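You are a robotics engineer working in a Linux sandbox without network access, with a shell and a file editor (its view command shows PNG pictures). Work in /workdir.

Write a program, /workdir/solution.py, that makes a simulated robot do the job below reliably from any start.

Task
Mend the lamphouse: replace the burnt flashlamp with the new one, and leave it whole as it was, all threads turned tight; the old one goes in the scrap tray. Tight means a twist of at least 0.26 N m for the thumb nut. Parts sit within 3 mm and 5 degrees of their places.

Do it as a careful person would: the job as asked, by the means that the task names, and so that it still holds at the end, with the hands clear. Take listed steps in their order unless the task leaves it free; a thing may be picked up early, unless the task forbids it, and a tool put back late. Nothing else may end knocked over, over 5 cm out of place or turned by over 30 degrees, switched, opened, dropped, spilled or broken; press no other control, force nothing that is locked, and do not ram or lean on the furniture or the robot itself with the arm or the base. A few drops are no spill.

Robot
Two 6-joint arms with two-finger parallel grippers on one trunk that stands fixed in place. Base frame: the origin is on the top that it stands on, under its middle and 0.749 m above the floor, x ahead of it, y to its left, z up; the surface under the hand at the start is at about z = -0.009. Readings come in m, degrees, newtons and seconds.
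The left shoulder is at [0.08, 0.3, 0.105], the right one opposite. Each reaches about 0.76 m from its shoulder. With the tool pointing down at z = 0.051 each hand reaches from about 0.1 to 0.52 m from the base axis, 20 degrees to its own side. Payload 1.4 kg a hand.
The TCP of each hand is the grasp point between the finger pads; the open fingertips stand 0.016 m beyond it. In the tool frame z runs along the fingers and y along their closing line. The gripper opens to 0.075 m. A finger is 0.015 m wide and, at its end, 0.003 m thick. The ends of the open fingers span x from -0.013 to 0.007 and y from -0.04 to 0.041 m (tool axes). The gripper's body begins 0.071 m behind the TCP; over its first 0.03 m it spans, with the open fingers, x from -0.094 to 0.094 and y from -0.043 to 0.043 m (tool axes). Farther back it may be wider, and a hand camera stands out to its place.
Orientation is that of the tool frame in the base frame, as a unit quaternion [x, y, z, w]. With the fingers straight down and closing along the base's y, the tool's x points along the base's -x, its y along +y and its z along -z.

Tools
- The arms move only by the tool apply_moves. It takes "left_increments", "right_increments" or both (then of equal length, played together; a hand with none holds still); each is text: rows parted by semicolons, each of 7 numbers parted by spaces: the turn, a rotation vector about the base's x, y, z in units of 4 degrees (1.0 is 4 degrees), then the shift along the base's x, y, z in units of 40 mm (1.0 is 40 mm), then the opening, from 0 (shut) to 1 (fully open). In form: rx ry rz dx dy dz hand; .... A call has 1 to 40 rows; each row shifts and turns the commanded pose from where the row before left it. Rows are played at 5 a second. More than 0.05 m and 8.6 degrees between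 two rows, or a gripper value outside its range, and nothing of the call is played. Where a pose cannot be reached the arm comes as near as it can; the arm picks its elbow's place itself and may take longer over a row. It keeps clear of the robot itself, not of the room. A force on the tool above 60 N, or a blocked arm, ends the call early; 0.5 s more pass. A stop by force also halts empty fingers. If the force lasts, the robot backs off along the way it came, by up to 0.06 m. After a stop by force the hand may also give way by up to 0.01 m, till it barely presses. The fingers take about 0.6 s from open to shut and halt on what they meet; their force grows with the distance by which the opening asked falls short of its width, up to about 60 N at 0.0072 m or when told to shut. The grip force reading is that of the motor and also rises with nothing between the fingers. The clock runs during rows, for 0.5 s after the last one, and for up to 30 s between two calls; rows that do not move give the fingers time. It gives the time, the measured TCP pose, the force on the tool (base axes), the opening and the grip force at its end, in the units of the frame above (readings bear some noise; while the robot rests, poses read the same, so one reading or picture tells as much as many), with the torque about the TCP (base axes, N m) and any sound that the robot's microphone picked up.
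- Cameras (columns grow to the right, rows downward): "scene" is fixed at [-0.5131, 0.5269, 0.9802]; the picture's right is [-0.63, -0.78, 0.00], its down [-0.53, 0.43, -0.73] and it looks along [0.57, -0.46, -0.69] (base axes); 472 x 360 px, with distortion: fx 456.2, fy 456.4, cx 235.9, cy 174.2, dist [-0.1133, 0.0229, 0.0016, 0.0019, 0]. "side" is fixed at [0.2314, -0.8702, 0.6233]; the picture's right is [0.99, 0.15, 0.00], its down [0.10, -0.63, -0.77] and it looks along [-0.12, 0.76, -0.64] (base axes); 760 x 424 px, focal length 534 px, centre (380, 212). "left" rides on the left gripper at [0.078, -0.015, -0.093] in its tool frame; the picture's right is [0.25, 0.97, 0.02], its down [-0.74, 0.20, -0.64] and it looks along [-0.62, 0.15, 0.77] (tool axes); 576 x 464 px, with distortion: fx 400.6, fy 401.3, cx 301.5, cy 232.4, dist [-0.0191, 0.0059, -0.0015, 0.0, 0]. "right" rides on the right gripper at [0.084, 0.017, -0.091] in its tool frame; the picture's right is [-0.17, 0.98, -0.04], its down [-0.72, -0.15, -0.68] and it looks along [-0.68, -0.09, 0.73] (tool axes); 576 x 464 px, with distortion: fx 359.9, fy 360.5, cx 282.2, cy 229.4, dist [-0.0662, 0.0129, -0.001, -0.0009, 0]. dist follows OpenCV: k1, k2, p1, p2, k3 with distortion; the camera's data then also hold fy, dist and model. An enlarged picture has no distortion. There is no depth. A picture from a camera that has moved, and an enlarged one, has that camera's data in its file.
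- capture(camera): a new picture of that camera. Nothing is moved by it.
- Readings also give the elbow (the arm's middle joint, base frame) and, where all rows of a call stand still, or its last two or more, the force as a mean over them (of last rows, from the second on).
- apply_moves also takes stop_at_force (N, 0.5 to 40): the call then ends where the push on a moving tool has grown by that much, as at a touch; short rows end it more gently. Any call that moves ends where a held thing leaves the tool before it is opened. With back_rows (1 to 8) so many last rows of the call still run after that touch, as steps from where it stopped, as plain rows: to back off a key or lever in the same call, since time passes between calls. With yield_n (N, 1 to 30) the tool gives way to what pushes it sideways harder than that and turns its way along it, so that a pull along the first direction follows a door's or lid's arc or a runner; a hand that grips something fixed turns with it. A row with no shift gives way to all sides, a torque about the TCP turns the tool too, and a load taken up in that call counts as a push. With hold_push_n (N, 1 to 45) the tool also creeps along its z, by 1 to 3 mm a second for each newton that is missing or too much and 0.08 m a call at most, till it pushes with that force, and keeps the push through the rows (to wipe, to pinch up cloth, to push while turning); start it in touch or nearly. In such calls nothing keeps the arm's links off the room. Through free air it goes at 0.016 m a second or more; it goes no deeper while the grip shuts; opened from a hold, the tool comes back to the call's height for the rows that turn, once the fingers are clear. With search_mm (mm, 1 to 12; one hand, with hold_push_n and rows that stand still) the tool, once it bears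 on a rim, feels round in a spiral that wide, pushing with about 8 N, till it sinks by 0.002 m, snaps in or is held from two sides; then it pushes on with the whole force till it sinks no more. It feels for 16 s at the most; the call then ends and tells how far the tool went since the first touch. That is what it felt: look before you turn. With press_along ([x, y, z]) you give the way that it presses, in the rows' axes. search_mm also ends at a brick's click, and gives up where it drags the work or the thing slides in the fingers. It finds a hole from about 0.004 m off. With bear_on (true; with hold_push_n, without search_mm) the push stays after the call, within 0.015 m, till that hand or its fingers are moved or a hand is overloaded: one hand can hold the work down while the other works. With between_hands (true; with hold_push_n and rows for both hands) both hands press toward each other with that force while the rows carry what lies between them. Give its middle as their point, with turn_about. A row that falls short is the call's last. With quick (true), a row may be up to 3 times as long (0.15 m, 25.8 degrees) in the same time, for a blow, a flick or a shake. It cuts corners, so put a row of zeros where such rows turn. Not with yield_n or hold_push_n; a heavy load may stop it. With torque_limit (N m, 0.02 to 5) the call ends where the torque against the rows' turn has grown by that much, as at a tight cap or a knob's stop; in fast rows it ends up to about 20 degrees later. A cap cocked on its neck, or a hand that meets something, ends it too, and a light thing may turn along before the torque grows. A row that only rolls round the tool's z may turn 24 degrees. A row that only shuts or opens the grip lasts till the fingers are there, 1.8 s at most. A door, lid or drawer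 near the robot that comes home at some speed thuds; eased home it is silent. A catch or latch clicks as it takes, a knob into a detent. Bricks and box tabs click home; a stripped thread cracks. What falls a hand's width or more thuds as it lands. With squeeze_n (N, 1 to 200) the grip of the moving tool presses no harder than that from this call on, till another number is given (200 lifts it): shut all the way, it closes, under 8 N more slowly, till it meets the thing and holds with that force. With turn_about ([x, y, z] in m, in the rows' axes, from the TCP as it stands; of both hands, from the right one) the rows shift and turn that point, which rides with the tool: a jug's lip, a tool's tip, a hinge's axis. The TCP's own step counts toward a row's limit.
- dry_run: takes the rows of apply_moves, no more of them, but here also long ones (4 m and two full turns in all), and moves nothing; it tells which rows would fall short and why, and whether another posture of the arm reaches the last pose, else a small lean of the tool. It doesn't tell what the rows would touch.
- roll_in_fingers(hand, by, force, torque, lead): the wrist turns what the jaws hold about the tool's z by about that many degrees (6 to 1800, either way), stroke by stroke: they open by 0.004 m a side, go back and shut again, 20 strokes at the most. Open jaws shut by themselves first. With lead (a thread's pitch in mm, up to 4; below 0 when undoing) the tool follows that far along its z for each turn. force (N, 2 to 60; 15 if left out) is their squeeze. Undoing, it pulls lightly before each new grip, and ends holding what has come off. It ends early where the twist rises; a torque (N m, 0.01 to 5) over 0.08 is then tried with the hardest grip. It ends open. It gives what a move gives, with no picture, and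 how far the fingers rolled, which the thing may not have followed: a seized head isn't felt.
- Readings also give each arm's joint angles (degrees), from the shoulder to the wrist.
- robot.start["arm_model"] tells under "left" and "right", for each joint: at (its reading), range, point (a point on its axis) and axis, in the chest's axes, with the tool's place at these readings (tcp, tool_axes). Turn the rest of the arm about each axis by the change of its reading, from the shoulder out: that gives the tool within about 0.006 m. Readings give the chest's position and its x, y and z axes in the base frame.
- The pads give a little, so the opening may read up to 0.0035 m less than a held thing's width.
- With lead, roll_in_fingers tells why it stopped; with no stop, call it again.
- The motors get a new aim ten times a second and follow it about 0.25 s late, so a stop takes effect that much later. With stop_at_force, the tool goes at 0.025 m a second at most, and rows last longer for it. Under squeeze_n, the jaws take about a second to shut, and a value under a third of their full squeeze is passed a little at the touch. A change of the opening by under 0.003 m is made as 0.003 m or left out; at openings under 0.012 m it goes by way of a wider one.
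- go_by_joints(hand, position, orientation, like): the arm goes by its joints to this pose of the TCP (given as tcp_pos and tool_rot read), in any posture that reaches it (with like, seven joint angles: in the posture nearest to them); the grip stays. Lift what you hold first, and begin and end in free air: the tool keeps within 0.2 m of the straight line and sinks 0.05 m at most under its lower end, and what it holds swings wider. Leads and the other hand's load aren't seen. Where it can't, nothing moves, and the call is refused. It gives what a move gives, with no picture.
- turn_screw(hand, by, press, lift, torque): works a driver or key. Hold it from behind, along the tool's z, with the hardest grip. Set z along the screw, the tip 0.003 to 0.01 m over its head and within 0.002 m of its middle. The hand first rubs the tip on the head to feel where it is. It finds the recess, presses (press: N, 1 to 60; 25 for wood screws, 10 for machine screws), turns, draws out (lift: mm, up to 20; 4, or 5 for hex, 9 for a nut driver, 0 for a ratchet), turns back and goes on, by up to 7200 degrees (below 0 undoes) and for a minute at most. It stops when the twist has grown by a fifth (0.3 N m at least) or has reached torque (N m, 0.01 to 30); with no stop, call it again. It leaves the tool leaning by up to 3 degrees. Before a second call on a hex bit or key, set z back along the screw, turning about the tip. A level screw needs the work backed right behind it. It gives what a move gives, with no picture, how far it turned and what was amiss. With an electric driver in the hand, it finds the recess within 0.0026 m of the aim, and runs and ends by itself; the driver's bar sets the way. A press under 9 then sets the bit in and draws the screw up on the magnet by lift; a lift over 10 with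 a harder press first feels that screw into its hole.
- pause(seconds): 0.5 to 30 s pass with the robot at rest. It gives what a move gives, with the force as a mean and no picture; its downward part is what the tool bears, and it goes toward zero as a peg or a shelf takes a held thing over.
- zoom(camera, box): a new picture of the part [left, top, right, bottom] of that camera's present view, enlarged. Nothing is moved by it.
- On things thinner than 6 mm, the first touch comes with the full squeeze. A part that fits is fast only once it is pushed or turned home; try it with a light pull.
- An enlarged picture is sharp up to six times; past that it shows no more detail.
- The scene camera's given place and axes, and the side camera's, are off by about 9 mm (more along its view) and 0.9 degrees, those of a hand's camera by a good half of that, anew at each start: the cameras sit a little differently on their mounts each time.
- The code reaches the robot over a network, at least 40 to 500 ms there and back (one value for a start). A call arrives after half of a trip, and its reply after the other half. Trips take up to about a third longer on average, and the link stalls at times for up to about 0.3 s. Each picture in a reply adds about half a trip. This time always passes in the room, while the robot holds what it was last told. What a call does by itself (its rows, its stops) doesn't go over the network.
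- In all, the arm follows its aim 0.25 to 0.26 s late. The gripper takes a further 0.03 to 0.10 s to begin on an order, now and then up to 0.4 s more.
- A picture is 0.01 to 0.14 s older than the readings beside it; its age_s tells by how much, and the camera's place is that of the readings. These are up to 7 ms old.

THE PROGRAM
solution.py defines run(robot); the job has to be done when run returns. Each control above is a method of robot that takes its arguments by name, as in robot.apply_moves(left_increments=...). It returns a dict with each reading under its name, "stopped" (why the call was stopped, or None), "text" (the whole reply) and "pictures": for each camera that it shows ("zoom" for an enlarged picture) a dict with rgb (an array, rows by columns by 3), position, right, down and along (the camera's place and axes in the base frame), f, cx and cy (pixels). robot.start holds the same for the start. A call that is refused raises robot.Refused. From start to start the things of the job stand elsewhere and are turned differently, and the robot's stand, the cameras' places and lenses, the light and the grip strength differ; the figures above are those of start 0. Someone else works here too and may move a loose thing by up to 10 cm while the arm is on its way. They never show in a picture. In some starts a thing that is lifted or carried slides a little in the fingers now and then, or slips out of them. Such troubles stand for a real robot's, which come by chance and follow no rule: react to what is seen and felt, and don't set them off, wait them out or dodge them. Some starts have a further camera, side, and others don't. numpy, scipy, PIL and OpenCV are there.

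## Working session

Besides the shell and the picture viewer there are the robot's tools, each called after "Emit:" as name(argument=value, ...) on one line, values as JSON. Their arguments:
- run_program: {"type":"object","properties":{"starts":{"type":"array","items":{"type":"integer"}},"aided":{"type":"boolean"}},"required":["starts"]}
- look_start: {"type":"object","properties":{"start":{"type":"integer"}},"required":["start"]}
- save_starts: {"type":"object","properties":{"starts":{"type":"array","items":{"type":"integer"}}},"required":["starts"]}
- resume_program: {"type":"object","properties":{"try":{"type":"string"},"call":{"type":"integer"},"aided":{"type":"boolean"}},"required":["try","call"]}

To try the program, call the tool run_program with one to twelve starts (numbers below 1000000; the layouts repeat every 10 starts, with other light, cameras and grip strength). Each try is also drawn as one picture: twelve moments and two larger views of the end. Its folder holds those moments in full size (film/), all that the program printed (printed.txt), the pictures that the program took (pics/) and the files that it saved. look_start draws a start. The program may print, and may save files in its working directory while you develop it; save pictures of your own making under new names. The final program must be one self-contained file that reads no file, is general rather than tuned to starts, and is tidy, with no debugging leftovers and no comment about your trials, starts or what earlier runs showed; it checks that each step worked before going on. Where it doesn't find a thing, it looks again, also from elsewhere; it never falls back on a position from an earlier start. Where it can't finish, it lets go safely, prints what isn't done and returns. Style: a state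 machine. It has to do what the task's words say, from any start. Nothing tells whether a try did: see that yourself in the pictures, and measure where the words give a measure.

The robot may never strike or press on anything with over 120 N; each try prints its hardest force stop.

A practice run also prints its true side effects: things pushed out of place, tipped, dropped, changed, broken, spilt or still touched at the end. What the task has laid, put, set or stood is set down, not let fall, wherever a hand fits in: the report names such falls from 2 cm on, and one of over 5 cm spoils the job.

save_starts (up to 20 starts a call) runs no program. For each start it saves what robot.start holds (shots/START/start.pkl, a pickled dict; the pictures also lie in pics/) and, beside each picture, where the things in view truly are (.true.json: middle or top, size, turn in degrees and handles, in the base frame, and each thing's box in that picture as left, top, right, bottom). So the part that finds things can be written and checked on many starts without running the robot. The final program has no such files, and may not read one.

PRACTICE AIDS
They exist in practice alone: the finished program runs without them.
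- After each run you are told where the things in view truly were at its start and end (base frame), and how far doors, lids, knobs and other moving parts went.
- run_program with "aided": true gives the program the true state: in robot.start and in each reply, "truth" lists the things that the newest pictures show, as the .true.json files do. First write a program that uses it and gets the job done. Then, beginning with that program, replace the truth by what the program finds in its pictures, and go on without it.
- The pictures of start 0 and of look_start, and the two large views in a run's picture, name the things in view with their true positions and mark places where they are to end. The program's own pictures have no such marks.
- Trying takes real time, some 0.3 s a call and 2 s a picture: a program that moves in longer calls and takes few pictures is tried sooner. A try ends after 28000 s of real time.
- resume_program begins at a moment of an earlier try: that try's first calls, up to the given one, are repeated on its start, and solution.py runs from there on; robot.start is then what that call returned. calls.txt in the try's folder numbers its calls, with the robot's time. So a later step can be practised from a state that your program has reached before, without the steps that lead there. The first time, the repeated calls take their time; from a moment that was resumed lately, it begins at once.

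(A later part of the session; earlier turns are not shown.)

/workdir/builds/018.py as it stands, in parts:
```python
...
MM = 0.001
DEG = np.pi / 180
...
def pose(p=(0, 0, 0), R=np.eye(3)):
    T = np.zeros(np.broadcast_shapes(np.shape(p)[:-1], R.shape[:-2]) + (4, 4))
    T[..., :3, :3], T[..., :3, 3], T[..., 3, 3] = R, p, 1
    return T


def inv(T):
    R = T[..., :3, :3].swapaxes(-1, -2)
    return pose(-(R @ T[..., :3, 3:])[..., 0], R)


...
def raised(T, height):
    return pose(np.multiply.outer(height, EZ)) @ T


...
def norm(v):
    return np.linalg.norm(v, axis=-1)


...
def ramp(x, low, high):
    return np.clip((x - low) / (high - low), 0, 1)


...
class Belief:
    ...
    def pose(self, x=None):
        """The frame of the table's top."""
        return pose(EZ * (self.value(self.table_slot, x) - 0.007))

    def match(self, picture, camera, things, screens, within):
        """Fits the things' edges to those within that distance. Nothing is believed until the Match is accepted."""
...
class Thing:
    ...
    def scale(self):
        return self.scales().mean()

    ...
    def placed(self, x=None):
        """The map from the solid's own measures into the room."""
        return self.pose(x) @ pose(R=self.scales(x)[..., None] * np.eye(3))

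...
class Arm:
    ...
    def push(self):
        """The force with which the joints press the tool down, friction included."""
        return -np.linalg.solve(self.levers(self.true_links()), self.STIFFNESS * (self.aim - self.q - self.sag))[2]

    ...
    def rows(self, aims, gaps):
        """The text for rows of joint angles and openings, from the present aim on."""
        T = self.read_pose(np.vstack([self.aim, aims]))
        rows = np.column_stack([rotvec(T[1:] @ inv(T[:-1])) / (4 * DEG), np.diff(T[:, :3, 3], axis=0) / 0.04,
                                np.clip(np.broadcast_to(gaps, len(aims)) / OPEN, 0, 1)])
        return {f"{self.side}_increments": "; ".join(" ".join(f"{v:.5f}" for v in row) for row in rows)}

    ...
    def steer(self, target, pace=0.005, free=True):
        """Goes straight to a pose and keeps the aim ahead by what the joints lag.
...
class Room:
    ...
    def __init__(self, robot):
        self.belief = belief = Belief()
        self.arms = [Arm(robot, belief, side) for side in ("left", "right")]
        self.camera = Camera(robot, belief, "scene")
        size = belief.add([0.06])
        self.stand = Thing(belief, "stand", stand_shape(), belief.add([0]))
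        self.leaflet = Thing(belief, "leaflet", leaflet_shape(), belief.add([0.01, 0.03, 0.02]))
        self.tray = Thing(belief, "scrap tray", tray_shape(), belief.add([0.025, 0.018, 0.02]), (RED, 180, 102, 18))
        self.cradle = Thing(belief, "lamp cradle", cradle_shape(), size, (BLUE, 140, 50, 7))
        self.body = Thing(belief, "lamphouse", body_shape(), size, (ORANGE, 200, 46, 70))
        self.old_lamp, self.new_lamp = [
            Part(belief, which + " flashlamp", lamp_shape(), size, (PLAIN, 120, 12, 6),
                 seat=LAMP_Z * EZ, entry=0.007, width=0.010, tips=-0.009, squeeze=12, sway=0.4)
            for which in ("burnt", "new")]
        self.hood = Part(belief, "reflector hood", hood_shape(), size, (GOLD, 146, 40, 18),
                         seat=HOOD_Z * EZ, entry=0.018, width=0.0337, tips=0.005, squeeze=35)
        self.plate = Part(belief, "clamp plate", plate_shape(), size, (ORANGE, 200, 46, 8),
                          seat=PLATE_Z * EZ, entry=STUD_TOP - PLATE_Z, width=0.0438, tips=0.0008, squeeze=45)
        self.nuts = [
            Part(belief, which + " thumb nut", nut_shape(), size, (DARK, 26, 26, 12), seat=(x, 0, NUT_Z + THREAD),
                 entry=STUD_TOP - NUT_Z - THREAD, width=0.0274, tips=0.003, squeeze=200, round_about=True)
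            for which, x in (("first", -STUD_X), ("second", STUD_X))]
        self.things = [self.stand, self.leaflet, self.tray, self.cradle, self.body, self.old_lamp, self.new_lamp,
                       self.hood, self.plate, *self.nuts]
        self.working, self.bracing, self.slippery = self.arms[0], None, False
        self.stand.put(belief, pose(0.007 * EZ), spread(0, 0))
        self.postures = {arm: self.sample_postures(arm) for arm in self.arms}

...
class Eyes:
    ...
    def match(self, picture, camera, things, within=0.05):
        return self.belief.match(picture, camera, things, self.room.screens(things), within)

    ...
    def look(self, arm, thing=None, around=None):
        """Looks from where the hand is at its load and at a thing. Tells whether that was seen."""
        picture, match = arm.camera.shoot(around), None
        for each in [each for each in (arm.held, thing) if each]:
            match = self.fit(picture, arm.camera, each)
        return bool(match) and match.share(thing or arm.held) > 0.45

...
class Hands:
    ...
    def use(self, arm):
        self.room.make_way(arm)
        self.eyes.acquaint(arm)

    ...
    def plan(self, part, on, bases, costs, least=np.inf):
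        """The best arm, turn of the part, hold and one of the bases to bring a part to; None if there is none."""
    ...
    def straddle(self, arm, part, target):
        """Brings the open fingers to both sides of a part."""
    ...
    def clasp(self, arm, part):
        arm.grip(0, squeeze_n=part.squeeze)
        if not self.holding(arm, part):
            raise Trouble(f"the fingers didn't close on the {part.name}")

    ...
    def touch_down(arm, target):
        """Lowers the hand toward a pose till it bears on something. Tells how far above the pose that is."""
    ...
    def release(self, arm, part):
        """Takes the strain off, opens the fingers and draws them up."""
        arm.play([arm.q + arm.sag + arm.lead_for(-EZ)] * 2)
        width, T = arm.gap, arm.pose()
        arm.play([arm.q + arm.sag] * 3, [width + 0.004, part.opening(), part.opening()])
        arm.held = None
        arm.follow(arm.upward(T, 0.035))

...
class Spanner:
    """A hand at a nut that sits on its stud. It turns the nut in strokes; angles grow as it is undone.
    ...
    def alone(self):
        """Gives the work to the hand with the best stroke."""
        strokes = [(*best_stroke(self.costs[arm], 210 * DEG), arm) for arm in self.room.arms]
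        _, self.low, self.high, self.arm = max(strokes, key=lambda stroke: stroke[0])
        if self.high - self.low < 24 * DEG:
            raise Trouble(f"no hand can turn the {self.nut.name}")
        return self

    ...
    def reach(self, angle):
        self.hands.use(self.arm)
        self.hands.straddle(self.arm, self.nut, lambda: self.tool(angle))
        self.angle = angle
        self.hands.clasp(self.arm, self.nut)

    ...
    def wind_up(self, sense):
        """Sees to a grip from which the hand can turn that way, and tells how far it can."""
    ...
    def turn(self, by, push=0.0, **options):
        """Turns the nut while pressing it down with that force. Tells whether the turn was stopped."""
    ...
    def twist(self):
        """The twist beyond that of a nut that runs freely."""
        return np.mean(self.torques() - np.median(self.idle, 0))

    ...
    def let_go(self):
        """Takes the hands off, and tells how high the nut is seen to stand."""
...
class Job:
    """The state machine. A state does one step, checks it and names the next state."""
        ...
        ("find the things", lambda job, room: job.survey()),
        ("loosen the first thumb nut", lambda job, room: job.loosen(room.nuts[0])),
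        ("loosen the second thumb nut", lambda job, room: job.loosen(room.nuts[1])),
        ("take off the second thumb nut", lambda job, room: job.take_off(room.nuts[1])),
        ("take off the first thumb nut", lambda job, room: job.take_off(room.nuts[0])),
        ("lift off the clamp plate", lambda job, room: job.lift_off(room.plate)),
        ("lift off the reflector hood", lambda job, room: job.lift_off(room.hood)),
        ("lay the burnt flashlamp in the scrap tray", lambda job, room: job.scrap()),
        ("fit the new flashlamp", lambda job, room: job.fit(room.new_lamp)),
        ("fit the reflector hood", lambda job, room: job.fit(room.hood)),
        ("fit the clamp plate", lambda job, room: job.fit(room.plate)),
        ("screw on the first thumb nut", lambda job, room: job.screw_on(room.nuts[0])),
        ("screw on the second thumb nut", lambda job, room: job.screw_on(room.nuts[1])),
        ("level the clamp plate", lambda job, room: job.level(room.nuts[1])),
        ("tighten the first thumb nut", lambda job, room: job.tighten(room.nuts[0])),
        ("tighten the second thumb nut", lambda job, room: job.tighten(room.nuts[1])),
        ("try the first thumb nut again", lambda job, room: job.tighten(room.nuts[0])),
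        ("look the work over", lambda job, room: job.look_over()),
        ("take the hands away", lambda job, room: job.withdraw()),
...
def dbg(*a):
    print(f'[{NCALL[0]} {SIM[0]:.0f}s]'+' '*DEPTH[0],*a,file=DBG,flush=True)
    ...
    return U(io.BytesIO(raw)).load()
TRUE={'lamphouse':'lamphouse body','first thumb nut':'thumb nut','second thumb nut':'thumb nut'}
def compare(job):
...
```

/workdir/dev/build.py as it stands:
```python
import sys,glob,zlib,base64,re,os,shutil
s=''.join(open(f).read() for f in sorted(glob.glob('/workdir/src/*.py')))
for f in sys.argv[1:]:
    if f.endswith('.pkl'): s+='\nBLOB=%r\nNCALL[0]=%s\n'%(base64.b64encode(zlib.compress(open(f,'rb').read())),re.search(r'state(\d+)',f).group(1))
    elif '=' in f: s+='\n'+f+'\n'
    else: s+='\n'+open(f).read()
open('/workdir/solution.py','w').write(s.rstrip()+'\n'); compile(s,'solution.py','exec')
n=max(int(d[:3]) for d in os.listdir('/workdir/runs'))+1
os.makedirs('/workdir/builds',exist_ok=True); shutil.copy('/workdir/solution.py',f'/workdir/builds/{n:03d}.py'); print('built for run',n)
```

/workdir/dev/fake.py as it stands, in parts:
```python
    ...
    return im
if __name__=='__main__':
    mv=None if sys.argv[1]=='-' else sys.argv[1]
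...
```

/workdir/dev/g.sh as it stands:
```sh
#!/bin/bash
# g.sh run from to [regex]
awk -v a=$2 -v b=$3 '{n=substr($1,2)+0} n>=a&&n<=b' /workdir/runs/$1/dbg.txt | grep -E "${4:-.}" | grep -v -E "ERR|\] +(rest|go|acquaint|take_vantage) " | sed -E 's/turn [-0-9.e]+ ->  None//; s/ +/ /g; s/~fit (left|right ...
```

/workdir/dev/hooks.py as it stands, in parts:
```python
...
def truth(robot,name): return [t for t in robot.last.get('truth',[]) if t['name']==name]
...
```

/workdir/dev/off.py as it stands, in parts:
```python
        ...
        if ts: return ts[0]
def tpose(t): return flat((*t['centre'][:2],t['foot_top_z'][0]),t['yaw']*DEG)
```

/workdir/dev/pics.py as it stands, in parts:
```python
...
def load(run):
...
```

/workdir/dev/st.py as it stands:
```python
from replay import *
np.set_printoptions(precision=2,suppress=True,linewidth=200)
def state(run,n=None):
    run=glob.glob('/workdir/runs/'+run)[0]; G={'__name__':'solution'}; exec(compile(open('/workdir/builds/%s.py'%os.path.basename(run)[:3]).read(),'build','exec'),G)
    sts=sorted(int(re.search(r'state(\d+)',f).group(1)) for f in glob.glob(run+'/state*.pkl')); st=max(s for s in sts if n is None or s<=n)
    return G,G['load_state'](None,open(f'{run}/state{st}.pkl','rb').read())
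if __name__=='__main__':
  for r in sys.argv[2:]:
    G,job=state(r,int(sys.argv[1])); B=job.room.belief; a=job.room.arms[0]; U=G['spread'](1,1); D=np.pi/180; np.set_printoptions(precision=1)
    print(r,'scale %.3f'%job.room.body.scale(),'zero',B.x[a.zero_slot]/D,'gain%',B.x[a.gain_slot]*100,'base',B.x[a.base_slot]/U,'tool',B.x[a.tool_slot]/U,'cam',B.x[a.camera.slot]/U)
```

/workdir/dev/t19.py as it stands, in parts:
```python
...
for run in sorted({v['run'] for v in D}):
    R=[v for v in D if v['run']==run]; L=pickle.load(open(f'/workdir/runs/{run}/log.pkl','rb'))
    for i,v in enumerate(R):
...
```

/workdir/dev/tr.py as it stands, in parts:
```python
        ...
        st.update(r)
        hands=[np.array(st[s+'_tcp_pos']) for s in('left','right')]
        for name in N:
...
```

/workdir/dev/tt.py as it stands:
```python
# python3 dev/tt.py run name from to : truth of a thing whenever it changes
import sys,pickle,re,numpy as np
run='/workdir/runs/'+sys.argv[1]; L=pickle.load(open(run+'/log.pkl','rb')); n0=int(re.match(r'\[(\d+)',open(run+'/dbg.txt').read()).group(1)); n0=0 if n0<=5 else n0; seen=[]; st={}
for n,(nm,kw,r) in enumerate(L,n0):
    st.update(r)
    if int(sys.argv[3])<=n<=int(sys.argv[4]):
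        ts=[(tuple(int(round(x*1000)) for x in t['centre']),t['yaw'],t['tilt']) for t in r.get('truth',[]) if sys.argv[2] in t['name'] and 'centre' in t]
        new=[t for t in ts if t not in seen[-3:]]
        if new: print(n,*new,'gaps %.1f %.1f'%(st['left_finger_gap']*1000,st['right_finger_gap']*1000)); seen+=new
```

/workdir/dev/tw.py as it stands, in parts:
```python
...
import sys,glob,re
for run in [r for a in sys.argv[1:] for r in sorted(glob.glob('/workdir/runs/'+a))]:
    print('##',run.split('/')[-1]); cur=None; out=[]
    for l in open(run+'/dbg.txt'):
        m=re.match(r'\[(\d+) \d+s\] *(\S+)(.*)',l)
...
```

```bash
cd /workdir; cat > dev/ang.py <<'EOF'
# python3 dev/ang.py 'glob' : true cumulative nut angle against twist
import sys,glob,pickle,re,numpy as np
from scipy.spatial.transform import Rotation as Ro
w=lambda a:(a+180)%360-180
def track(run):
    L=pickle.load(open(run+'/log.pkl','rb')); D=open(run+'/dbg.txt').read(); n0=int(re.match(r'\[(\d+)',D).group(1)); n0=0 if n0<=5 else n0
    turns={int(m[1]):(np.degrees(float(m[2])),float(m[3]),float(m[4])) for m in re.finditer(r'\[(\d+) \d+s\] +turn (\S+) .*? h (\S+) tw (\S+)',D)}
    states=[(int(m[1]),int(m[2])) for m in re.finditer(r'\[(\d+) \d+s\] ===== (\d+)',D)]
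    body=None; last={}; cum={}; out=[]; plate=None
    for n,(nm,kw,r) in enumerate(L,n0):
        T=r.get('truth',[]); body=next((t for t in T if t['name']=='lamphouse body'),body); plate=next((t for t in T if t['name']=='clamp plate'),plate)
        if not body: continue
        st=max([s for c,s in states if c<n] or [0])
        if st in (5,6,7,8,9,10): last={}; cum={}; continue
        ex=np.array([np.cos(np.radians(body['yaw'])),np.sin(np.radians(body['yaw']))]); moved={}
        for t in T:
            if t['name']=='thumb nut':
                d=np.subtract(t['centre'],body['centre'])[:2]; s=int(d@ex>0)
                if abs(abs(d@ex)-.085*body['size'][0]/.23)<.005 and abs(np.cross(np.append(ex,0),np.append(d,0))[2])<.005:
                    y=t['yaw']-body['yaw']; hand=min((np.linalg.norm(np.subtract(r.get(k+'_tcp_pos',[9,9,9]),t['centre'])) for k in ('left','right') if k+'_increments' in kw),default=9)
                    g=turns[n][0] if n in turns and hand<.05 else 0
                    cum[s]=cum.get(s,0)+(w(y-last[s]-g)+g if s in last else 0); last[s]=y
                    if g: out.append((n,st,s,cum[s],turns[n][2],turns[n][1],t['centre'][2]-body['centre'][2],plate['tilt'],g,w(y)))
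    return out
if __name__=='__main__':
  for run in sorted(glob.glob('/workdir/runs/'+sys.argv[1])):
    o=track(run); print('##',run[14:])
    for st in sorted({x[1] for x in o}):
        X=[x for x in o if x[1]==st]
        if st in (3,4): print(f'  {st} nut{X[0][2]} init {w(X[-1][9]-X[-1][3]):.0f} off between {X[-2][3]:.0f} {X[-1][3]:.0f}')
        if st>=13: print(f'  {st} nut{X[0][2]}',' '.join(f'{-x[3]:.0f}:{100*x[4]:.0f}' for x in [x for x in X if x[4]>.11 or x is X[-1]][-9:]))
EOF
python3 dev/ang.py '018*'
```

```text
## 018_start34
  3 nut1 init -126 off between 1513 1757
  4 nut0 init -163 off between 1558 1815
  13 nut1 1995:14 1999:19 1930:-17
  14 nut0 1951:14 1955:13 1956:15 1968:25 1973:30 1976:31 1977:19 1978:44 1978:44
  15 nut1 1944:13 1949:12 1954:20 1959:24 1964:25 1968:35 1972:39 1974:39 1976:53
  16 nut0 1979:42 1979:43
## 018_start40
  3 nut1 init 40 off between 1533 1780
  4 nut0 init 174 off between 1479 1720
  13 nut1 1625:13 2049:13 2054:19 1982:-14
  14 nut0 2050:20 2055:22 2060:34 2062:24 2067:31 2071:33 2075:45
  15 nut1 2173:28 2177:31 2181:34 2186:38 2187:35 2188:20 2188:30 2192:40 2196:51
  16 nut0 2230:13 2235:15 2240:31 2241:69 2242:85
## 018_start41
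  3 nut1 init 124 off between 1565 1820
  4 nut0 init 0 off between 2098 2212
  13 nut1 2234:13 2244:12 2249:14 2254:16 2264:15 2270:12 2274:17 2279:18 2210:-18
  14 nut0 1710:12 1715:15 2123:24 2128:33 2133:34 2137:38 2142:42
  15 nut1 2233:28 2238:25 2242:32 2247:30 2252:36 2256:35 2261:38 2266:38 2271:42
  16 nut0 2144:51 2149:50
## 018_start42
  3 nut1 init 127 off between 1756 2005
  4 nut0 init -82 off between 1505 1750
  13 nut1 2323:17 2331:30 2335:39 2268:-20
  14 nut0 2281:17 2285:17 2289:26 2294:30 2298:38 2302:41 2306:47
  15 nut1 2277:16 2282:18 2287:20 2291:29 2295:33 2300:38 2304:49
  16 nut0 2309:35 2313:50
## 018_start43
  3 nut1 init 0 off between 2434 2674
  4 nut0 init -89 off between 1601 1859
  13 nut1 2492:17 2497:20 2426:-16
  14 nut0 2474:27 2479:30 2483:40 2486:43 2486:24 2486:55 2491:69
  15 nut1 2466:24 2472:24 2476:28 2481:37 2484:52
  16 nut0 2490:27 2491:59 2495:79
## 018_start44
  3 nut1 init -126 off between 1511 1752
  4 nut0 init -163 off between 1557 1815
  13 nut1 2048:14 2053:12 2058:15 2063:14 2068:14 2073:15 2078:18 2083:20 2012:-22
  14 nut0 1941:18 1946:24 1950:32 1954:34 1959:38 1964:41 1968:51
  15 nut1 2057:21 2062:24 2067:29 2070:31 2075:35 2080:32 2085:37 2090:40 2094:47
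  16 nut0 2044:18 2049:23 2054:21 2059:26 2063:30 2068:35 2073:38 2077:40 2082:44
## 018_start45
  3 nut1 init -118 off between 1663 1866
  4 nut0 init 0 off between 1778 2028
  13 nut1 2076:19 2078:16 2083:24 2030:-19
  14 nut0 2025:19 2029:18 2032:21 2032:12 2034:26 2038:31 2043:43 2047:43
  15 nut1 2032:26 2036:30 2041:37 2045:41 2049:43
  16 nut0 2046:28 2050:41 2055:46
## 018_start46
  3 nut1 init -21 off between 1480 1721
  4 nut0 init 0 off between 1999 2244
  13 nut1 1640:12 2051:12 2056:15 2060:21 1989:-17
  14 nut0 2013:15 2018:20 2023:19 2027:26 2031:37 2035:45
  15 nut1 2017:22 2022:28 2026:30 2030:37 2030:31 2030:16 2030:29 2034:42 2038:50
  16 nut0 2037:38 2041:51
## 018_start47
  3 nut1 init -156 off between 1479 1659
  4 nut0 init 0 off between 2036 2286
  13 nut1 2166:18 2170:21 2100:-20
  14 nut0 2157:24 2161:37 2167:33 2171:38 2175:52
  15 nut1 2137:18 2142:27 2147:28 2152:37 2154:19 2154:26 2157:45 2162:44
  16 nut0 2175:17 2176:48 2179:65
## 018_start48
  3 nut1 init -83 off between 1963 2202
  4 nut0 init -132 off between 1748 1993
  13 nut1 2458:18 2463:27 2391:-19
  14 nut0 2459:18 2463:25 2467:29 2472:34 2476:39 2480:45
  15 nut1 2455:13 2459:21 2464:23 2468:29 2473:37 2477:46
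  16 nut0 2482:42 2486:60
## 018_start49
  3 nut1 init 142 off between 1508 1753
  4 nut0 init 142 off between 1541 1791
  13 nut1 1935:17 1939:25 1869:-18
  14 nut0 1903:20 1908:23 1912:29 1917:37 1922:46
  15 nut1 1886:14 1891:21 1896:24 1900:25 1905:27 1910:32 1913:19 1914:46 1918:53
  16 nut0 1923:48 1926:61
## 018_start8
  3 nut1 init -83 off between 1957 2195
  4 nut0 init -132 off between 1743 1988
  13 nut1 2586:25 2586:43 2587:59 2584:-79
  14 nut0 2459:85 2459:91
  15 nut1 2583:21 2583:56 2583:88
  16 nut0 2460:36 2460:93
```

```bash
cd /workdir; python3 - <<'EOF'
import pickle,glob,numpy as np
for run in ('011_start5',):
  L=pickle.load(open(f'runs/{run}/log.pkl','rb')); print(run,len(L))
  last=None
  for n,(nm,kw,r) in enumerate(L):
    ts=[(t['centre'][2],t['yaw']) for t in r.get('truth',[]) if t['name']=='thumb nut']
    if nm=='apply_moves' and ts!=last: print(n,*['%.0f/%.0f'%(z*1000,y) for z,y in ts],'%.2f'%r['left_ft_torque'][2],end=' | ')
    last=ts
EOF
echo; W=150 dev/g.sh 018_start8 742 800 'turn|clasp|TROUBLE|=====|settle|regrip'; python3 dev/tt.py 018_start8 'plate' 600 990;  python3 dev/tt.py 018_start8 'hood' 450 990
```

```text
011_start5 186
142 3/17 70/-52 0.02 | 144 3/17 70/-51 0.00 | 146 3/17 70/-103 0.01 | 161 3/17 70/-104 0.22 | 165 3/17 70/-105 0.38 | 166 3/17 70/-106 0.40 | 167 3/17 70/-107 0.37 | 170 3/17 70/-109 0.50 | 171 3/17 70/-111 0.43 | 172 3/17 70/-113 0.47 | 173 3/17 70/-115 0.50 | 175 3/17 70/-118 0.59 | 176 3/17 70/-120 0.56 | 177 3/17 70/-123 0.62 | 179 3/17 70/-127 0.65 | 180 3/17 70/-132 0.71 | 181 3/17 70/-136 0.74 | 183 3/17 70/-145 0.82 | 184 3/17 70/-146 0.71 | 
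[742] angle 380 h 0.00 tw -0.03 (0.02 0.04) gap 24.1 off [-1.3 -0.6 -0.6 0.1 -0.5] F [-1 -2 2]
[743] angle 365 h 0.00 tw 0.01 (0.06 0.09) gap 24.1 off [-1.1 -0.7 -0.8 0.1 -0.4] F [-1 -2 2]
[744] angle 350 h 0.00 tw 0.00 (0.07 0.05) gap 24.1 off [-1.9 -0.2 -0.4 0.1 -0.4] F [-1 -1 3]
[745] angle 340 h 0.00 tw 0.07 (0.15 0.12) gap 24.1 off [-2.9 0.3 -0.6 0.1 -0.3] F [-1 -2 1]
[745] regrip 10.04
[749] settle L -> [-0.7 -0.6 0.5 0. 0.3 -0.4]
[750] clasp L second_thumb_nut -> gap 24.8 of 27.2
[751] angle 560 h 0.00 tw 0.25 (0.26 0.35) gap 23.8 off [ 0.2 2.1 0.7 -0.3 -0.1] F [0 1 0]
[752] TROUBLE the lamphouse turns along with the second thumb nut
[752] ===== 13 level the clamp plate failures 1 scale 0.992
[760] settle L -> [-0.8 -0.5 0.6 -0.5 0.6 -0.2]
[766] settle L -> [-0.1 -0. -0. 0.1 0. 0.1]
[767] clasp L first_thumb_nut -> gap 24.8 of 27.2
[772] settle R -> [ 1.1 -0.1 -1. -0. 0.2 -0. ]
[778] settle R -> [-0.4 -0. 1. -0.1 -0.1 -0. ]
[779] clasp R second_thumb_nut -> gap 25.8 of 27.2
[780] turn -0.08727 0 -> None angle 355 h 0.00 tw 0.43 (0.44 0.57) gap 25.8 off [-2. 0. 1.4 -0.1 -0.2] F [ 0 -2 0]
[782] angle 350 h 0.00 tw 0.59 (0.57 0.77) gap 25.8 off [-6.9 -1.3 1.5 -0.1 -1.3] F [-1 0 0]
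[784] turn 0.1745 0 -> None angle 360 h 0.00 tw -0.20 (-0.06 -0.19) gap 25.8 off [-2. -0.2 1.1 0.1 -1.2] F [ 0 -1 0]
[784] regrip 5.498
[788] settle R -> [-0.6 -0.1 0.6 0.3 -0.2 0.2]
[789] clasp R second_thumb_nut -> gap 25.8 of 27.2
[790] turn 0.7854 0 -> None angle 360 h 0.10 tw -0.84 (-0.60 -0.93) gap 24.1 off [9.6 3.4 0.5 0.3 1.5] F [ 3 -2 0]
[790] regrip 5.498
[794] settle R -> [-0.3 -0.5 1.7 -0.3 0. 0.4]
[795] clasp R second_thumb_nut -> gap 25.8 of 27.2
[796] turn 0.3491 0 -> None angle 335 h 0.14 tw -0.79 (-0.73 -0.69) gap 25.8 off [ 5.8 -0.9 1.9 0.2 1. ] F [2 3 1]
600 ((212, 41, 67), -100.0, 0) gaps 42.5 48.6
671 ((212, 41, 67), -101.0, 0) gaps 24.8 48.6
677 ((211, 41, 67), -101.0, 0) gaps 24.1 48.6
726 ((210, 42, 67), -101.0, 0) gaps 42.5 48.6
740 ((210, 42, 68), -101.0, 0) gaps 24.1 48.6
743 ((210, 41, 67), -101.0, 0) gaps 24.1 48.6
751 ((215, 42, 68), -105.0, 0) gaps 23.8 48.6
753 ((215, 41, 68), -105.0, 0) gaps 38.8 48.6
780 ((214, 42, 68), -106.0, 0) gaps 24.5 25.8
782 ((210, 44, 68), -109.0, 0) gaps 24.5 25.8
790 ((218, 41, 68), -103.0, 0) gaps 24.5 24.1
796 ((222, 40, 68), -100.0, 0) gaps 24.1 25.8
835 ((222, 40, 67), -100.0, 0) gaps 25.8 25.5
842 ((222, 41, 67), -100.0, 0) gaps 24.5 25.5
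883 ((222, 41, 67), -101.0, 0) gaps 25.2 25.5
926 ((222, 41, 67), -102.0, 0) gaps 25.5 24.1
965 ((223, 41, 67), -103.0, 0) gaps 25.8 25.5
450 ((208, 40, 44), -103.0, 0) gaps 70.4 48.6
537 ((209, 40, 44), -103.0, 0) gaps 25.8 48.6
549 ((209, 41, 45), -102.0, 0) gaps 25.5 48.6
550 ((209, 41, 44), -102.0, 0) gaps 42.5 48.6
561 ((210, 41, 44), -102.0, 0) gaps 25.2 48.6
573 ((213, 41, 45), -100.0, 1) gaps 25.2 48.6
574 ((212, 42, 44), -101.0, 0) gaps 41.8 48.6
578 ((212, 42, 44), -100.0, 0) gaps 25.5 48.6
586 ((212, 42, 45), -100.0, 0) gaps 24.5 48.6
707 ((211, 42, 44), -101.0, 0) gaps 25.5 48.6
715 ((211, 42, 45), -101.0, 0) gaps 25.5 48.6
730 ((210, 42, 44), -101.0, 0) gaps 24.1 48.6
739 ((210, 42, 45), -101.0, 0) gaps 24.1 48.6
751 ((215, 42, 45), -106.0, 0) gaps 23.8 48.6
780 ((214, 43, 45), -107.0, 0) gaps 24.5 25.8
782 ((211, 44, 45), -109.0, 0) gaps 24.5 25.8
790 ((218, 42, 45), -103.0, 0) gaps 24.5 24.1
796 ((222, 41, 45), -100.0, 0) gaps 24.1 25.8
797 ((222, 41, 45), -101.0, 0) gaps 24.1 25.8
860 ((222, 42, 45), -101.0, 0) gaps 25.8 25.5
871 ((222, 42, 44), -101.0, 0) gaps 24.8 25.5
926 ((222, 42, 44), -102.0, 0) gaps 25.5 24.1
962 ((221, 42, 44), -102.0, 0) gaps 25.8 25.8
965 ((223, 41, 44), -103.0, 0) gaps 25.8 25.5
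```

```bash
cd /workdir; python3 dev/ang.py '01[67]*' | grep -v "off between" | cut -c1-110
```

```text
## 016_start11
## 016_start12
## 016_start17
## 016_start20
## 016_start25
## 016_start34
## 017_start11
  13 nut1 2112:15 2116:20 2045:-21
  14 nut0 2120:20 2123:20 2128:26 2133:29 2137:38 2142:41 2147:48
  15 nut1 2112:17 2117:21 2122:22 2126:32 2131:36
  16 nut0 2147:41 2152:53
## 017_start17
  13 nut1 2248:41 2250:64 2201:-37
  14 nut0 2146:18 2150:21 2151:18 2152:23 2153:23 2161:37 2165:46
  15 nut1 2190:40 2190:39 2191:28 2191:16 2191:30 2193:56 2197:66
  16 nut0 2169:45 2173:59
## 017_start20
  13 nut1 2054:20 1985:-18
  14 nut0 2063:35 2065:33 2070:45
  15 nut1 2052:14 2056:22 2062:26 2066:36 2070:45
  16 nut0 2070:22 2072:47 2076:48
## 017_start25
  13 nut1 2056:19 1986:-19
  14 nut0 2024:12 2029:21 2033:30 2038:28 2043:32 2047:41 2052:46
  15 nut1 2024:18 2028:22 2033:20 2037:24 2037:23 2041:32 2045:35 2050:37 2054:42
  16 nut0 2057:43 2061:53
## 017_start34
  13 nut1 2032:14 2056:15 2062:12 2066:17 2072:15 2076:19 2007:-21
  14 nut0 1936:13 1940:20 1945:27 1950:31 1955:35 1959:40 1964:46
  15 nut1 2055:26 2060:25 2065:27 2070:27 2075:32 2079:36 2084:37 2085:34 2089:45
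  16 nut0 1959:38 1963:47
```

```bash
cd /workdir; cat > dev/ang2.py <<'EOF'
# python3 dev/ang2.py 'glob' [from] : true cumulative angle of re-fitted nuts, Mz, plate foot/top; from log.pkl only
import sys,glob,pickle,re,numpy as np
w=lambda a:(a+180)%360-180
def track(run):
    L=pickle.load(open(run+'/log.pkl','rb')); body=plate=None; last={}; cum={}; out=[]; off=False
    for n,(nm,kw,r) in enumerate(L):
        T=r.get('truth',[]); body=next((t for t in T if t['name']=='lamphouse body'),body); plate=next((t for t in T if t['name']=='clamp plate'),plate)
        if not body or not plate: continue
        if plate['centre'][2]<body['centre'][2]: off=True; last={}; cum={}; continue
        ex=np.array([np.cos(np.radians(body['yaw'])),np.sin(np.radians(body['yaw']))])
        for t in T:
            if t['name']=='thumb nut' and off:
                d=np.subtract(t['centre'],body['centre'])[:2]; s=int(d@ex>0)
                if abs(abs(d@ex)-.085*body['size'][0]/.23)<.005 and abs(ex[0]*d[1]-ex[1]*d[0])<.005:
                    y=t['yaw']-body['yaw']; g=0; mz=0
                    for k in ('left','right'):
                        if k+'_increments' in kw and k+'_tcp_pos' in r and np.linalg.norm(np.subtract(r[k+'_tcp_pos'],t['centre']))<.04:
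                            R=np.array([x.split() for x in kw[k+'_increments'].split(';')],float)
                            if R[:,6].max()==0: g=R[:,2].sum()*4; mz=r[k+'_ft_torque'][2]
                    cum[s]=cum.get(s,0)+(w(y-last[s]-g)+g if s in last else 0); last[s]=y
                    if abs(g)>.5: out.append((n,s,-cum[s],mz,plate['tilt'],round(1000*(plate['foot_top_z'][1]-plate['foot_top_z'][0])),t['tilt']))
    return out
if __name__=='__main__':
  for run in sorted(glob.glob('/workdir/runs/'+sys.argv[1])):
    o=[x for x in track(run) if x[2]>float(sys.argv[2])]; print('##',run[14:]); prev=None; la=-1e9
    for x in o:
        key=(x[1],)+x[4:]
        if key!=prev: print(f' [{x[0]} nut{x[1]} tilt{x[4]} H{x[5]}]',end='')
        if key!=prev or (x[3]>.17 and abs(x[2]-la)>2) or abs(x[2]-la)>50: print(f' {x[2]:.0f}:{100*x[3]:.0f}',end=''); la=x[2]
        prev=key
    print()
EOF
python3 dev/ang2.py '013*' 1900 | cut -c1-900;  python3 dev/ang2.py '014*' 1900 | cut -c1-700
```

```text
## 013_start0
 [550 nut0 tilt0 H18] 1908:4 1968:-3 2028:1 [558 nut0 tilt0 H19] 2066:28 2071:36 2077:41 2082:51 2087:87 2093:63 [677 nut1 tilt0 H19] 1915:9 [679 nut1 tilt0 H18] 1956:3 2017:-2 2056:22 2061:35 2066:37 2072:48 2077:60 2083:66 [713 nut0 tilt0 H18] 2106:85
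## 013_start1

## 013_start5
 [538 nut0 tilt0 H17] 1919:1 1980:3 2011:22 2017:29 2022:38 2028:48 2033:48 2039:63 [665 nut1 tilt0 H17] 1916:3 1976:4 2012:18 2019:35 2024:41 2029:46 2034:46 2040:59 [709 nut0 tilt0 H17] 2041:6 2049:58 2054:68
## 014_start1
 [659 nut0 tilt0 H17] 1940:2 1999:6 2055:1 2114:2 [679 nut0 tilt1 H19] 2134:5 [680 nut0 tilt1 H21] 2154:5 [681 nut0 tilt2 H22] 2169:1 [687 nut0 tilt2 H24] 2188:4 [688 nut0 tilt3 H25] 2208:5 [689 nut0 tilt3 H28] 2228:-1 [690 nut0 tilt4 H29] 2248:4 [691 nut0 tilt4 H30] 2268:2 [692 nut0 tilt4 H31] 2283:3 [699 nut0 tilt5 H32] 2302:3 [700 nut0 tilt5 H33] 2321:15 [701 nut0 tilt5 H35] 2341:9 [702 nut0 tilt6 H37] 2361:8 [703 nut0 tilt7 H39] 2382:6 [704 nut0 tilt8 H42] 2397:9 [725 nut0 tilt9 H44] 2416:2 [727 nut0 tilt10 H47] 2456:7 [728 nut0 tilt9 H46] 2476:5 [729 nut0 tilt11 H51] 2496:7 [737 nut0 tilt12 H53] 2530:8 [738 nut0 tilt12 H56] 2548:43
## 014_start10
 [550 nut0 tilt0 H18] 1915:-3 1974:1 2031:1 2066:35 [559 nut0 tilt0 H19] 2070:40 2076:49 2081:56 2086:59 [686 nut1 tilt0 H19] 1917:3 [693 nut1 tilt0 H18] 1956:2 2015:2 2056:23 2070:39 2075:52 2080:57 [730 nut0 tilt0 H18] 2096:75
## 014_start15
 [539 nut0 tilt0 H17] 1902:-5 1954:0 [549 nut0 tilt0 H18] 1994:0 [550 nut0 tilt0 H17] 2003:-3 [551 nut0 tilt0 H18] 2022:1 [553 nut0 tilt1 H20] 2061:2 [554 nut0 tilt1 H21] 2081:3 [556 nut0 tilt2 H24] 2121:6 [563 nut0 tilt2 H25] 2160:3 [564 nut0 tilt3 H26] 2179:7 [566 nut0 tilt3 H27] 2217:7 [567 nut0 tilt4 H28] 2221:44 [571 nut0 tilt4 H30] 2221:20 [696 nut1 tilt0 H18] 1915:13 2293:-8 2375:11 2395:18 2415:20 2435:19 2474:18 2494:21 [728 nut1 tilt0 H17] 2513:34 2519:22 2528:25 2879:-4
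## 014_start2
 [532 nut0 tilt0 H19] 1985:5 2175:-4 2229:2 2288:4 [550 nut0 tilt0 H20] 2308:8 [551 nut0 tilt1 H21] 2328:6 [552 nut0 tilt1 H24] 2348:7 [553 nut0 tilt2 H26] 2368:9 [554 nut0 tilt2 H27] 2388:9 [555 nut0 tilt3 H30] 2408:7 [556 nut0 tilt3 H31] 2428:7 [557 nut0 tilt4 H33] 2448:11 [558 nut0 tilt4 H34] 2468:4 [559 nut0 tilt4 H35] 2479:13 [566 nut0 tilt5 H35] 2486:73 [570 nut0 tilt5 H36] 2485:9
## 014_start3
 [558 nut0 tilt0 H19] 2039:5 2185:-3 2245:3 [568 nut0 tilt0 H20] 2266:4 [577 nut0 tilt0 H19] 2333:4 2394:-2 2451:35 [584 nut0 tilt0 H20] 2456:35 2462:48 2467:56 [593 nut0 tilt1 H20] 2472:67 [597 nut0 tilt0 H20] 2474:15 [698 nut1 tilt0 H20] 1958:4 2199:-2 [711 nut1 tilt0 H19] 2433:6
## 014_start34
 [515 nut0 tilt0 H17] 1901:3 [522 nut0 tilt0 H18] 1933:4 [523 nut0 tilt1 H19] 1953:4 [524 nut0 tilt1 H20] 1973:6 [525 nut0 tilt2 H23] 1993:8 [526 nut0 tilt2 H25] 2013:10 [527 nut0 tilt3 H26] 2033:2 [528 nut0 tilt3 H28] 2054:4 [529 nut0 tilt4 H30] 2073:6 [530 nut0 tilt4 H32] 2093:7 [531 nut0 tilt5 H33] 2114:8 [532 nut0 tilt6 H35] 2134:8 [533 nut0 tilt6 H36] 2154:4 [539 nut0 tilt7 H39] 2172:2 [540 nut0 tilt7 H40] 2192:0 [541 nut0 tilt8 H42] 2211:8 [542 nut0 tilt8 H43] 2231:7 [543 nut0 tilt9 H46] 2251:8 [544 nut0 tilt9 H48] 2270:6 [545 nut0 tilt10 H48] 2290:6 [546 nut0 tilt10 H52] 2302:6 [547 nut0 tilt11 H53] 2322:5 [548 nut0 tilt11 H54] 2341:12 [549 nut0 tilt12 H56] 2361:8 [556 nut0 tilt13 H59
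## 014_start37
 [535 nut0 tilt0 H19] 1921:5 2080:2 2141:3 [551 nut0 tilt1 H23] 2181:3 [552 nut0 tilt2 H25] 2200:0 [553 nut0 tilt2 H27] 2219:1 [554 nut0 tilt3 H28] 2239:0 [555 nut0 tilt3 H30] 2259:2 [556 nut0 tilt4 H32] 2279:-1 [557 nut0 tilt4 H34] 2298:0 [558 nut0 tilt5 H35] 2318:4 [559 nut0 tilt5 H37] 2338:-1 [560 nut0 tilt6 H39] 2358:6 [561 nut0 tilt6 H42] 2377:8 [562 nut0 tilt7 H43] 2397:3 [569 nut0 tilt7 H42] 2417:-3 [572 nut0 tilt8 H47] 2476:4 [574 nut0 tilt9 H50] 2516:6 [576 nut0 tilt10 H53] 2556:6 [577 nut0 tilt10 H54] 2577:8 [578 nut0 tilt10 H55] 2596:6 [579 nut0 tilt11 H57] 2616:5 [580 nut0 tilt11 H56] 2636:0 [586 nut0 tilt12 H60] 2656:8 [587 nut0 tilt11 H59] 2677:5 [588 nut0 tilt13 H62] 2697:5 [5
## 014_start4
 [498 nut0 tilt0 H17] 1919:3 [505 nut0 tilt0 H18] 1957:32 1962:35 1967:42 [615 nut1 tilt0 H17] 1907:4 1946:34 1951:26 1957:35 1963:42 1968:48 [644 nut0 tilt0 H17] 1983:59 1987:57
## 014_start6
 [687 nut0 tilt0 H20] 1904:4 1963:3 2021:28 2024:40 2036:58 [813 nut1 tilt0 H20] 1906:5 1967:4 2022:33 2027:52 [845 nut0 tilt0 H20] 2045:75
## 014_start7
 [559 nut0 tilt0 H19] 1919:4 2041:2 2101:5 [571 nut0 tilt0 H20] 2141:3 [572 nut0 tilt1 H21] 2158:3 [578 nut0 tilt1 H23] 2177:3 [579 nut0 tilt2 H25] 2196:2 [580 nut0 tilt2 H26] 2216:4 [581 nut0 tilt2 H27] 2222:4 [582 nut0 tilt3 H28] 2228:4 [583 nut0 tilt3 H29] 2248:8 [584 nut0 tilt4 H32] 2269:2 [585 nut0 tilt4 H34] 2289:8 [586 nut0 tilt5 H35] 2309:5 [587 nut0 tilt5 H36] 2329:11 [588 nut0 tilt5 H37] 2345:77
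## 014_start8
 [550 nut0 tilt0 H18] 1909:1 2147:5 2354:4 [571 nut0 tilt1 H18] 2405:1 [572 nut0 tilt0 H18] 2424:2 2484:3 [576 nut0 tilt0 H19] 2504:3 [577 nut0 tilt1 H20] 2523:1 [578 nut0 tilt2 H25] 2543:1 [579 nut0 tilt3 H27] 2563:1 [580 nut0 tilt3 H28] 2582:-3 [581 nut0 tilt4 H30] 2602:-2 [582 nut0 tilt4 H33] 2622:-2 [589 nut0 tilt4 H32] 2641:-5 [590 nut0 tilt5 H34] 2660:3 [591 nut0 tilt5 H35] 2680:2 [592 nut0 tilt6 H37] 2700:2 [593 nut0 tilt6 H39] 2720:1 [594 nut0 tilt6 H37] 2740:3 [595 nut0 tilt8 H43] 2760:5 [597 nut0 tilt9 H47] 2800:8 [598 nut0 tilt8 H47] 2820:1 [599 nut0 tilt10 H50] 2839:6 [600 nut0 tilt10 H51] 2859:3 [607 nut0 tilt10 H53] 2878:6 [608 nut0 tilt11 H54] 2898:6 [609 nut0 tilt11 H55] 2918
## 014_start9
 [621 nut0 tilt0 H20] 1911:6 [622 nut0 tilt1 H23] 1930:4 [623 nut0 tilt2 H25] 1951:4 [624 nut0 tilt2 H26] 1972:6 [625 nut0 tilt2 H28] 1992:3 [626 nut0 tilt3 H29] 2011:2 [627 nut0 tilt3 H31] 2031:5 [628 nut0 tilt4 H33] 2051:7 [629 nut0 tilt4 H34] 2071:2 [630 nut0 tilt4 H35] 2091:1 [631 nut0 tilt5 H36] 2106:8 [638 nut0 tilt5 H39] 2125:3 [639 nut0 tilt5 H40] 2145:4 [640 nut0 tilt6 H41] 2165:7 [641 nut0 tilt6 H43] 2185:6 [642 nut0 tilt7 H45] 2205:8 [643 nut0 tilt7 H47] 2225:4 [645 nut0 tilt8 H50] 2265:4 [646 nut0 tilt8 H49] 2285:3 [647 nut0 tilt9 H53] 2305:4 [648 nut0 tilt9 H54] 2325:2 [649 nut0 tilt10 H55] 2340:7 [670 nut0 tilt11 H58] 2359:-5 [671 nut0 tilt10 H58] 2378:-2 [672 nut0 tilt11 H61] 
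```

```bash
cd /workdir
cd dev; cat > t21.py <<'EOF'
from st import *
A='013_start0 013_start5 014_start10 014_start3 014_start4 014_start6 017_start11 017_start20 018_start40 018_start48'.split()
B='014_start1 014_start15 014_start2 014_start34 014_start37 014_start7 014_start8 014_start9 017_start25 018_start34 018_start42 018_start43 018_start45 018_start46 018_start47 018_start49'.split()
P='017_start17 017_start34 018_start41 018_start44 018_start8'.split()
np.set_printoptions(precision=1)
for tag,runs in zip('ABP',(A,B,P)):
  for r in runs:
    D=open(f'/workdir/runs/{r}/dbg.txt').read(); S=[(int(m[1]),m[2],m.start()) for m in re.finditer(r'\[(\d+) \d+s\] ===== \d+ (.*?) failures',D)]
    out=[]
    for key in ('fit the new','fit the refl','fit the clamp'):
        k=max(i for i,s in enumerate(S) if key in s[1]); k0=min(i for i,s in enumerate(S) if key in s[1]); seg=D[S[k0][2]:S[k+1][2]]
        out.append([round(float(x)) for x in re.findall(r'touch_down.*?push (\S+)',seg)][-2:])
    try:
        G,job=state(r,S[k+2][0] if k+2<len(S) and tag!='B' or r>'017' else S[k+1][0]); R=job.room; U=G['spread'](1,1)
        o=[min((G['offset'](G['pose'](p.seat[:3,3]),G['inv'](R.body.placed())@p.placed()@t) if 0 else G['offset'](G['pose'](p.seat[:3,3]*p.scale()),G['inv'](R.body.pose())@p.pose()@t) for t in p.turns),key=lambda d:abs(d[5]))/U for p in (R.new_lamp,R.hood,R.plate)]
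        print(tag,r,out,'lamp',o[0][[0,1,2]],'hood',o[1][[0,1,2,5]],'plate',o[2][[0,1,2,5]])
    except Exception as e: print(tag,r,out,repr(e)[:60])
EOF
python3 t21.py; grep -l -i -E "sound|click|thud|crack" ../runs/01*/dbg.txt; grep -h -i -E "sound|click|thud|crack" ../runs/01*/dbg.txt | cut -c1-150 | head
```

```text
A 013_start0 [[7, 13], [7], [6, 5]] lamp [ 0.5 -0.3  0.6] hood [-0.4 -0.1  0.2 -0.1] plate [-0.4  0.1 -0.2  0. ]
A 013_start5 [[6, 7], [7], [6]] lamp [0.5 0.1 0.6] hood [0.5 0.1 0.1 0.1] plate [0.8 0.5 0.3 0.2]
A 014_start10 [[15], [4], [5]] lamp [ 0.5  0.1 -1.1] hood [ 0.5 -0.3 -0.1 -0.3] plate [0.1 0.3 0.2 0.1]
A 014_start3 [[5, 5], [5, 6], [5]] lamp [-1.   0.1  0.6] hood [ 0.9  0.1  0.3 -0.5] plate [-1.2  0.2  0.4  0.2]
A 014_start4 [[6], [4], [4]] lamp [ 0.8  0.2 -1.8] hood [ 0.4 -0.2 -0.1 -0.2] plate [-0.4 -0.5  0.3 -0.1]
A 014_start6 [[6, 5], [5], [4]] lamp [-1.5  0.   1.6] hood [0.9 0.5 0.  0.4] plate [ 0.7 -0.   0.2 -0.3]
A 017_start11 [[5], [7], [4]] lamp [ 0.3 -0.6  0.5] hood [ 0.4 -1.5  0.  -0.2] plate [-0.8  0.2  0.  -0.1]
A 017_start20 [[4, 7], [4], [6]] lamp [ 1.3  0.1 -1.2] hood [-0.5  0.6  0.5 -0.2] plate [-0.8  0.6  0.1  0.2]
A 018_start40 [[5], [5], [7]] lamp [ 0.1 -0.4 -0.1] hood [ 0.9  0.7 -1.2  0.2] plate [-0.8  0.6 -0.1  0.1]
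A 018_start48 [[4], [5], [5]] lamp [ 0.4 -0.2  0.9] hood [-0.6 -0.6  1.6  0.2] plate [ 0.4  0.9  0.2 -0. ]
B 014_start1 [[5, 5], [6, 4], [6]] lamp [-0.8  0.2 -0.7] hood [-0.8 -0.1 -0.  -0.6] plate [0.1 0.6 0.3 0.1]
B 014_start15 [[4], [6], [5]] lamp [-0.5  0.1  0.9] hood [ 0.8  0.5 -0.4  0. ] plate [0.1 0.5 0.4 0.1]
B 014_start2 [[5], [7], [6]] lamp [-0.  -0.3 -0.7] hood [-0.3 -0.3  0.1  0. ] plate [ 0.1 -0.4  0.3  0. ]
B 014_start34 [[6], [6], [6]] lamp [-0.5  0.2 -0.2] hood [ 0.3  0.9 -1.2 -0.2] plate [ 0.6 -0.3  0.  -0.1]
B 014_start37 [[5], [6], [6]] lamp [-1.4 -0.4  2.2] hood [-0.5 -0.1  0.5  0.5] plate [ 0.5 -0.3  0.   0. ]
B 014_start7 [[4], [4], [7]] lamp [-0.6  0.1  1.3] hood [-0.2 -0.6 -0.3 -0.1] plate [-0.1 -0.1  0.1  0.1]
B 014_start8 [[5], [7], [8]] lamp [-0.4 -0.1  1.2] hood [0.2 0.6 0.  0.3] plate [0.5 0.5 0.3 0.1]
B 014_start9 [[5, 4], [6], [4, 6]] lamp [ 0.6 -0.   0.2] hood [ 1.2 -0.2  0.4  0.6] plate [-0.5 -0.5 -0.1  0. ]
B 017_start25 [[6, 4], [4], [6]] lamp [ 0.   0.1 -0.7] hood [ 0.8  0.5 -0.   0.1] plate [0.4 0.6 0.3 0.3]
B 018_start34 [[7, 9], [6], [6]] lamp [ 0.9  0.5 -1. ] hood [-0.6 -0.6  0.2 -0.3] plate [ 0.5  0.3  0.2 -0.1]
B 018_start42 [[7, 6], [6], [5]] lamp [-0.4  0.1  1.1] hood [ 0.5 -0.5  0.5 -0. ] plate [ 0.4 -0.3  0.1  0. ]
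B 018_start43 [[7], [6], [6]] lamp [-0.3  0.3  1.5] hood [-1.   0.1  0.4 -0.2] plate [-1.   0.3  0.2 -0.2]
B 018_start45 [[6, 6], [6, 4], [5]] lamp [ 0.5  0.  -2.6] hood [0.3 0.8 0.2 0.2] plate [ 0.2 -0.6  0.3 -0.3]
B 018_start46 [[7, 4], [6], [7]] lamp [-0.2  0.3 -0.1] hood [ 0.1  0.7 -0.6 -0.1] plate [-0.1  0.2  0.1  0.1]
B 018_start47 [[6, 4], [4, 5], [4]] lamp [ 0.5  0.2 -0.2] hood [-0.5  0.   0.1 -0.3] plate [0.7 0.2 0.2 0.1]
B 018_start49 [[6], [5], [4]] lamp [0.6 0.2 1. ] hood [-0.1 -0.3 -0.3  0.4] plate [ 0.1  0.5  0.2 -0. ]
P 017_start17 [[6], [6], [5]] lamp [-0.6  0.5  0.9] hood [ 1.6 -0.9  0.4  0.2] plate [ 0.1 -0.3  0.1  0.2]
P 017_start34 [[8, 4], [5], [5]] lamp [ 1.   0.4 -0.7] hood [-1.  -1.   0.1 -0.2] plate [ 0.2  0.6  0.1 -0.1]
P 018_start41 [[5, 5], [6], [6]] lamp [0.4 0.3 2.1] hood [-1.   0.6  0.  -0.3] plate [ 0.2  0.3  0.1 -0.4]
P 018_start44 [[6, 6], [5], [5]] lamp [ 1.6  0.2 -0.7] hood [-0.2 -0.5  0.  -0. ] plate [ 0.6  0.2  0.2 -0.2]
P 018_start8 [[4], [5], [5]] lamp [-0.5 -0.3  1. ] hood [-0.2  1.   0.4 -0. ] plate [ 0.3  0.5  0.3 -0.1]
```

```bash
cd /workdir; cat > dev/e8.py <<'EOF'
def _tn(job,nut):
    c=nut.pose()[:3,3]; t=min(truth(job.robot,'thumb nut'),key=lambda u:norm(u['centre']-c)); b=truth(job.robot,'lamphouse body'); p=truth(job.robot,'clamp plate')
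    return t['yaw']-(b[0]['yaw'] if b else 0),(round(1000*np.ptp(p[0]['foot_top_z'])) if p else 0)
def sweep(job,sp,label,step,count,stop=9,quiet=.0):
    out=[]; H0=H=_tn(job,sp.nut)[1]
    for k in range(count):
        y0=_tn(job,sp.nut)[0]; by=np.sign(step)*min(sp.wind_up(int(np.sign(step))),abs(step)*DEG); sp.turn(by)
        y,h=_tn(job,sp.nut); sp.nut.cum=getattr(sp.nut,'cum',-((y0+180)%360-180))-(((y-y0-by/DEG)+180)%360-180+by/DEG); tw=sp.twist()
        if abs(tw)>=quiet or h!=H: out.append(f'{sp.nut.cum:.0f}:{100*tw:.0f}'+(f'H{h}' if h!=H else ''))
        H=h
        if tw>stop or h>H0+5: break
    dbg('X',label,'H%d'%H0,' '.join(out),'end %.0f'%sp.nut.cum); return h>H0+5
def tight(job,sp,label,top=.45):
    if sweep(job,sp,label+' run',-12,130,.12,.12): return True
    return sweep(job,sp,label+' ramp',-4,40,top)
def x1(job,room):
    sp=Spanner(job.hands,room.nuts[0]).alone(); sp.reach((sp.low+sp.high)/2)
    tight(job,sp,'first'); sweep(job,sp,'back',4,16); tight(job,sp,'again'); sweep(job,sp,'far back',100,5,quiet=9); tight(job,sp,'third')
    sweep(job,sp,'far back',200,6,quiet=9); sp.let_go()
def x2(job,room):
    sp=Spanner(job.hands,room.nuts[1]).alone(); sweep(job,sp,'other back',200,5,quiet=9); sp.let_go()
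def x3(job,room):
    H=job.hands; p=room.plate; arm,turn,hold,base=H.plan(p,room.body,p.seat@p.turns,0); H.use(arm)
    H.straddle(arm,p,lambda: p.pose()@turn@inv(hold)); H.clasp(arm,p); T=arm.pose(); out=[]
    for k in range(9):
        arm.steer(raised(T,arm.pose()[2,3]-T[2,3]+.0015),free=False); t=truth(job.robot,'clamp plate')
        out.append('%.1f:%.0f/%s'%((arm.pose()-T)[2,3]/MM,arm.push(),t and round(t[0]['centre'][2]*1000)))
        if arm.pose()[2,3]-T[2,3]>.003: break
    dbg('X lift',*out); H.touch_down(arm,T); H.release(arm,p); job.eyes.look(arm,p)
def x4(job,room):
    sp=Spanner(job.hands,room.nuts[0]).alone(); tight(job,sp,'after lift'); sweep(job,sp,'back',4,16); sp.let_go()
Job.STATES=Job.STATES[:1]+[('x1',x1),('x2',x2),('x3',x3),('x4',x4)]; Job.TRIES=1
EOF
python3 dev/build.py dev/hooks.py dev/e8.py
```

```text
built for run 19
```

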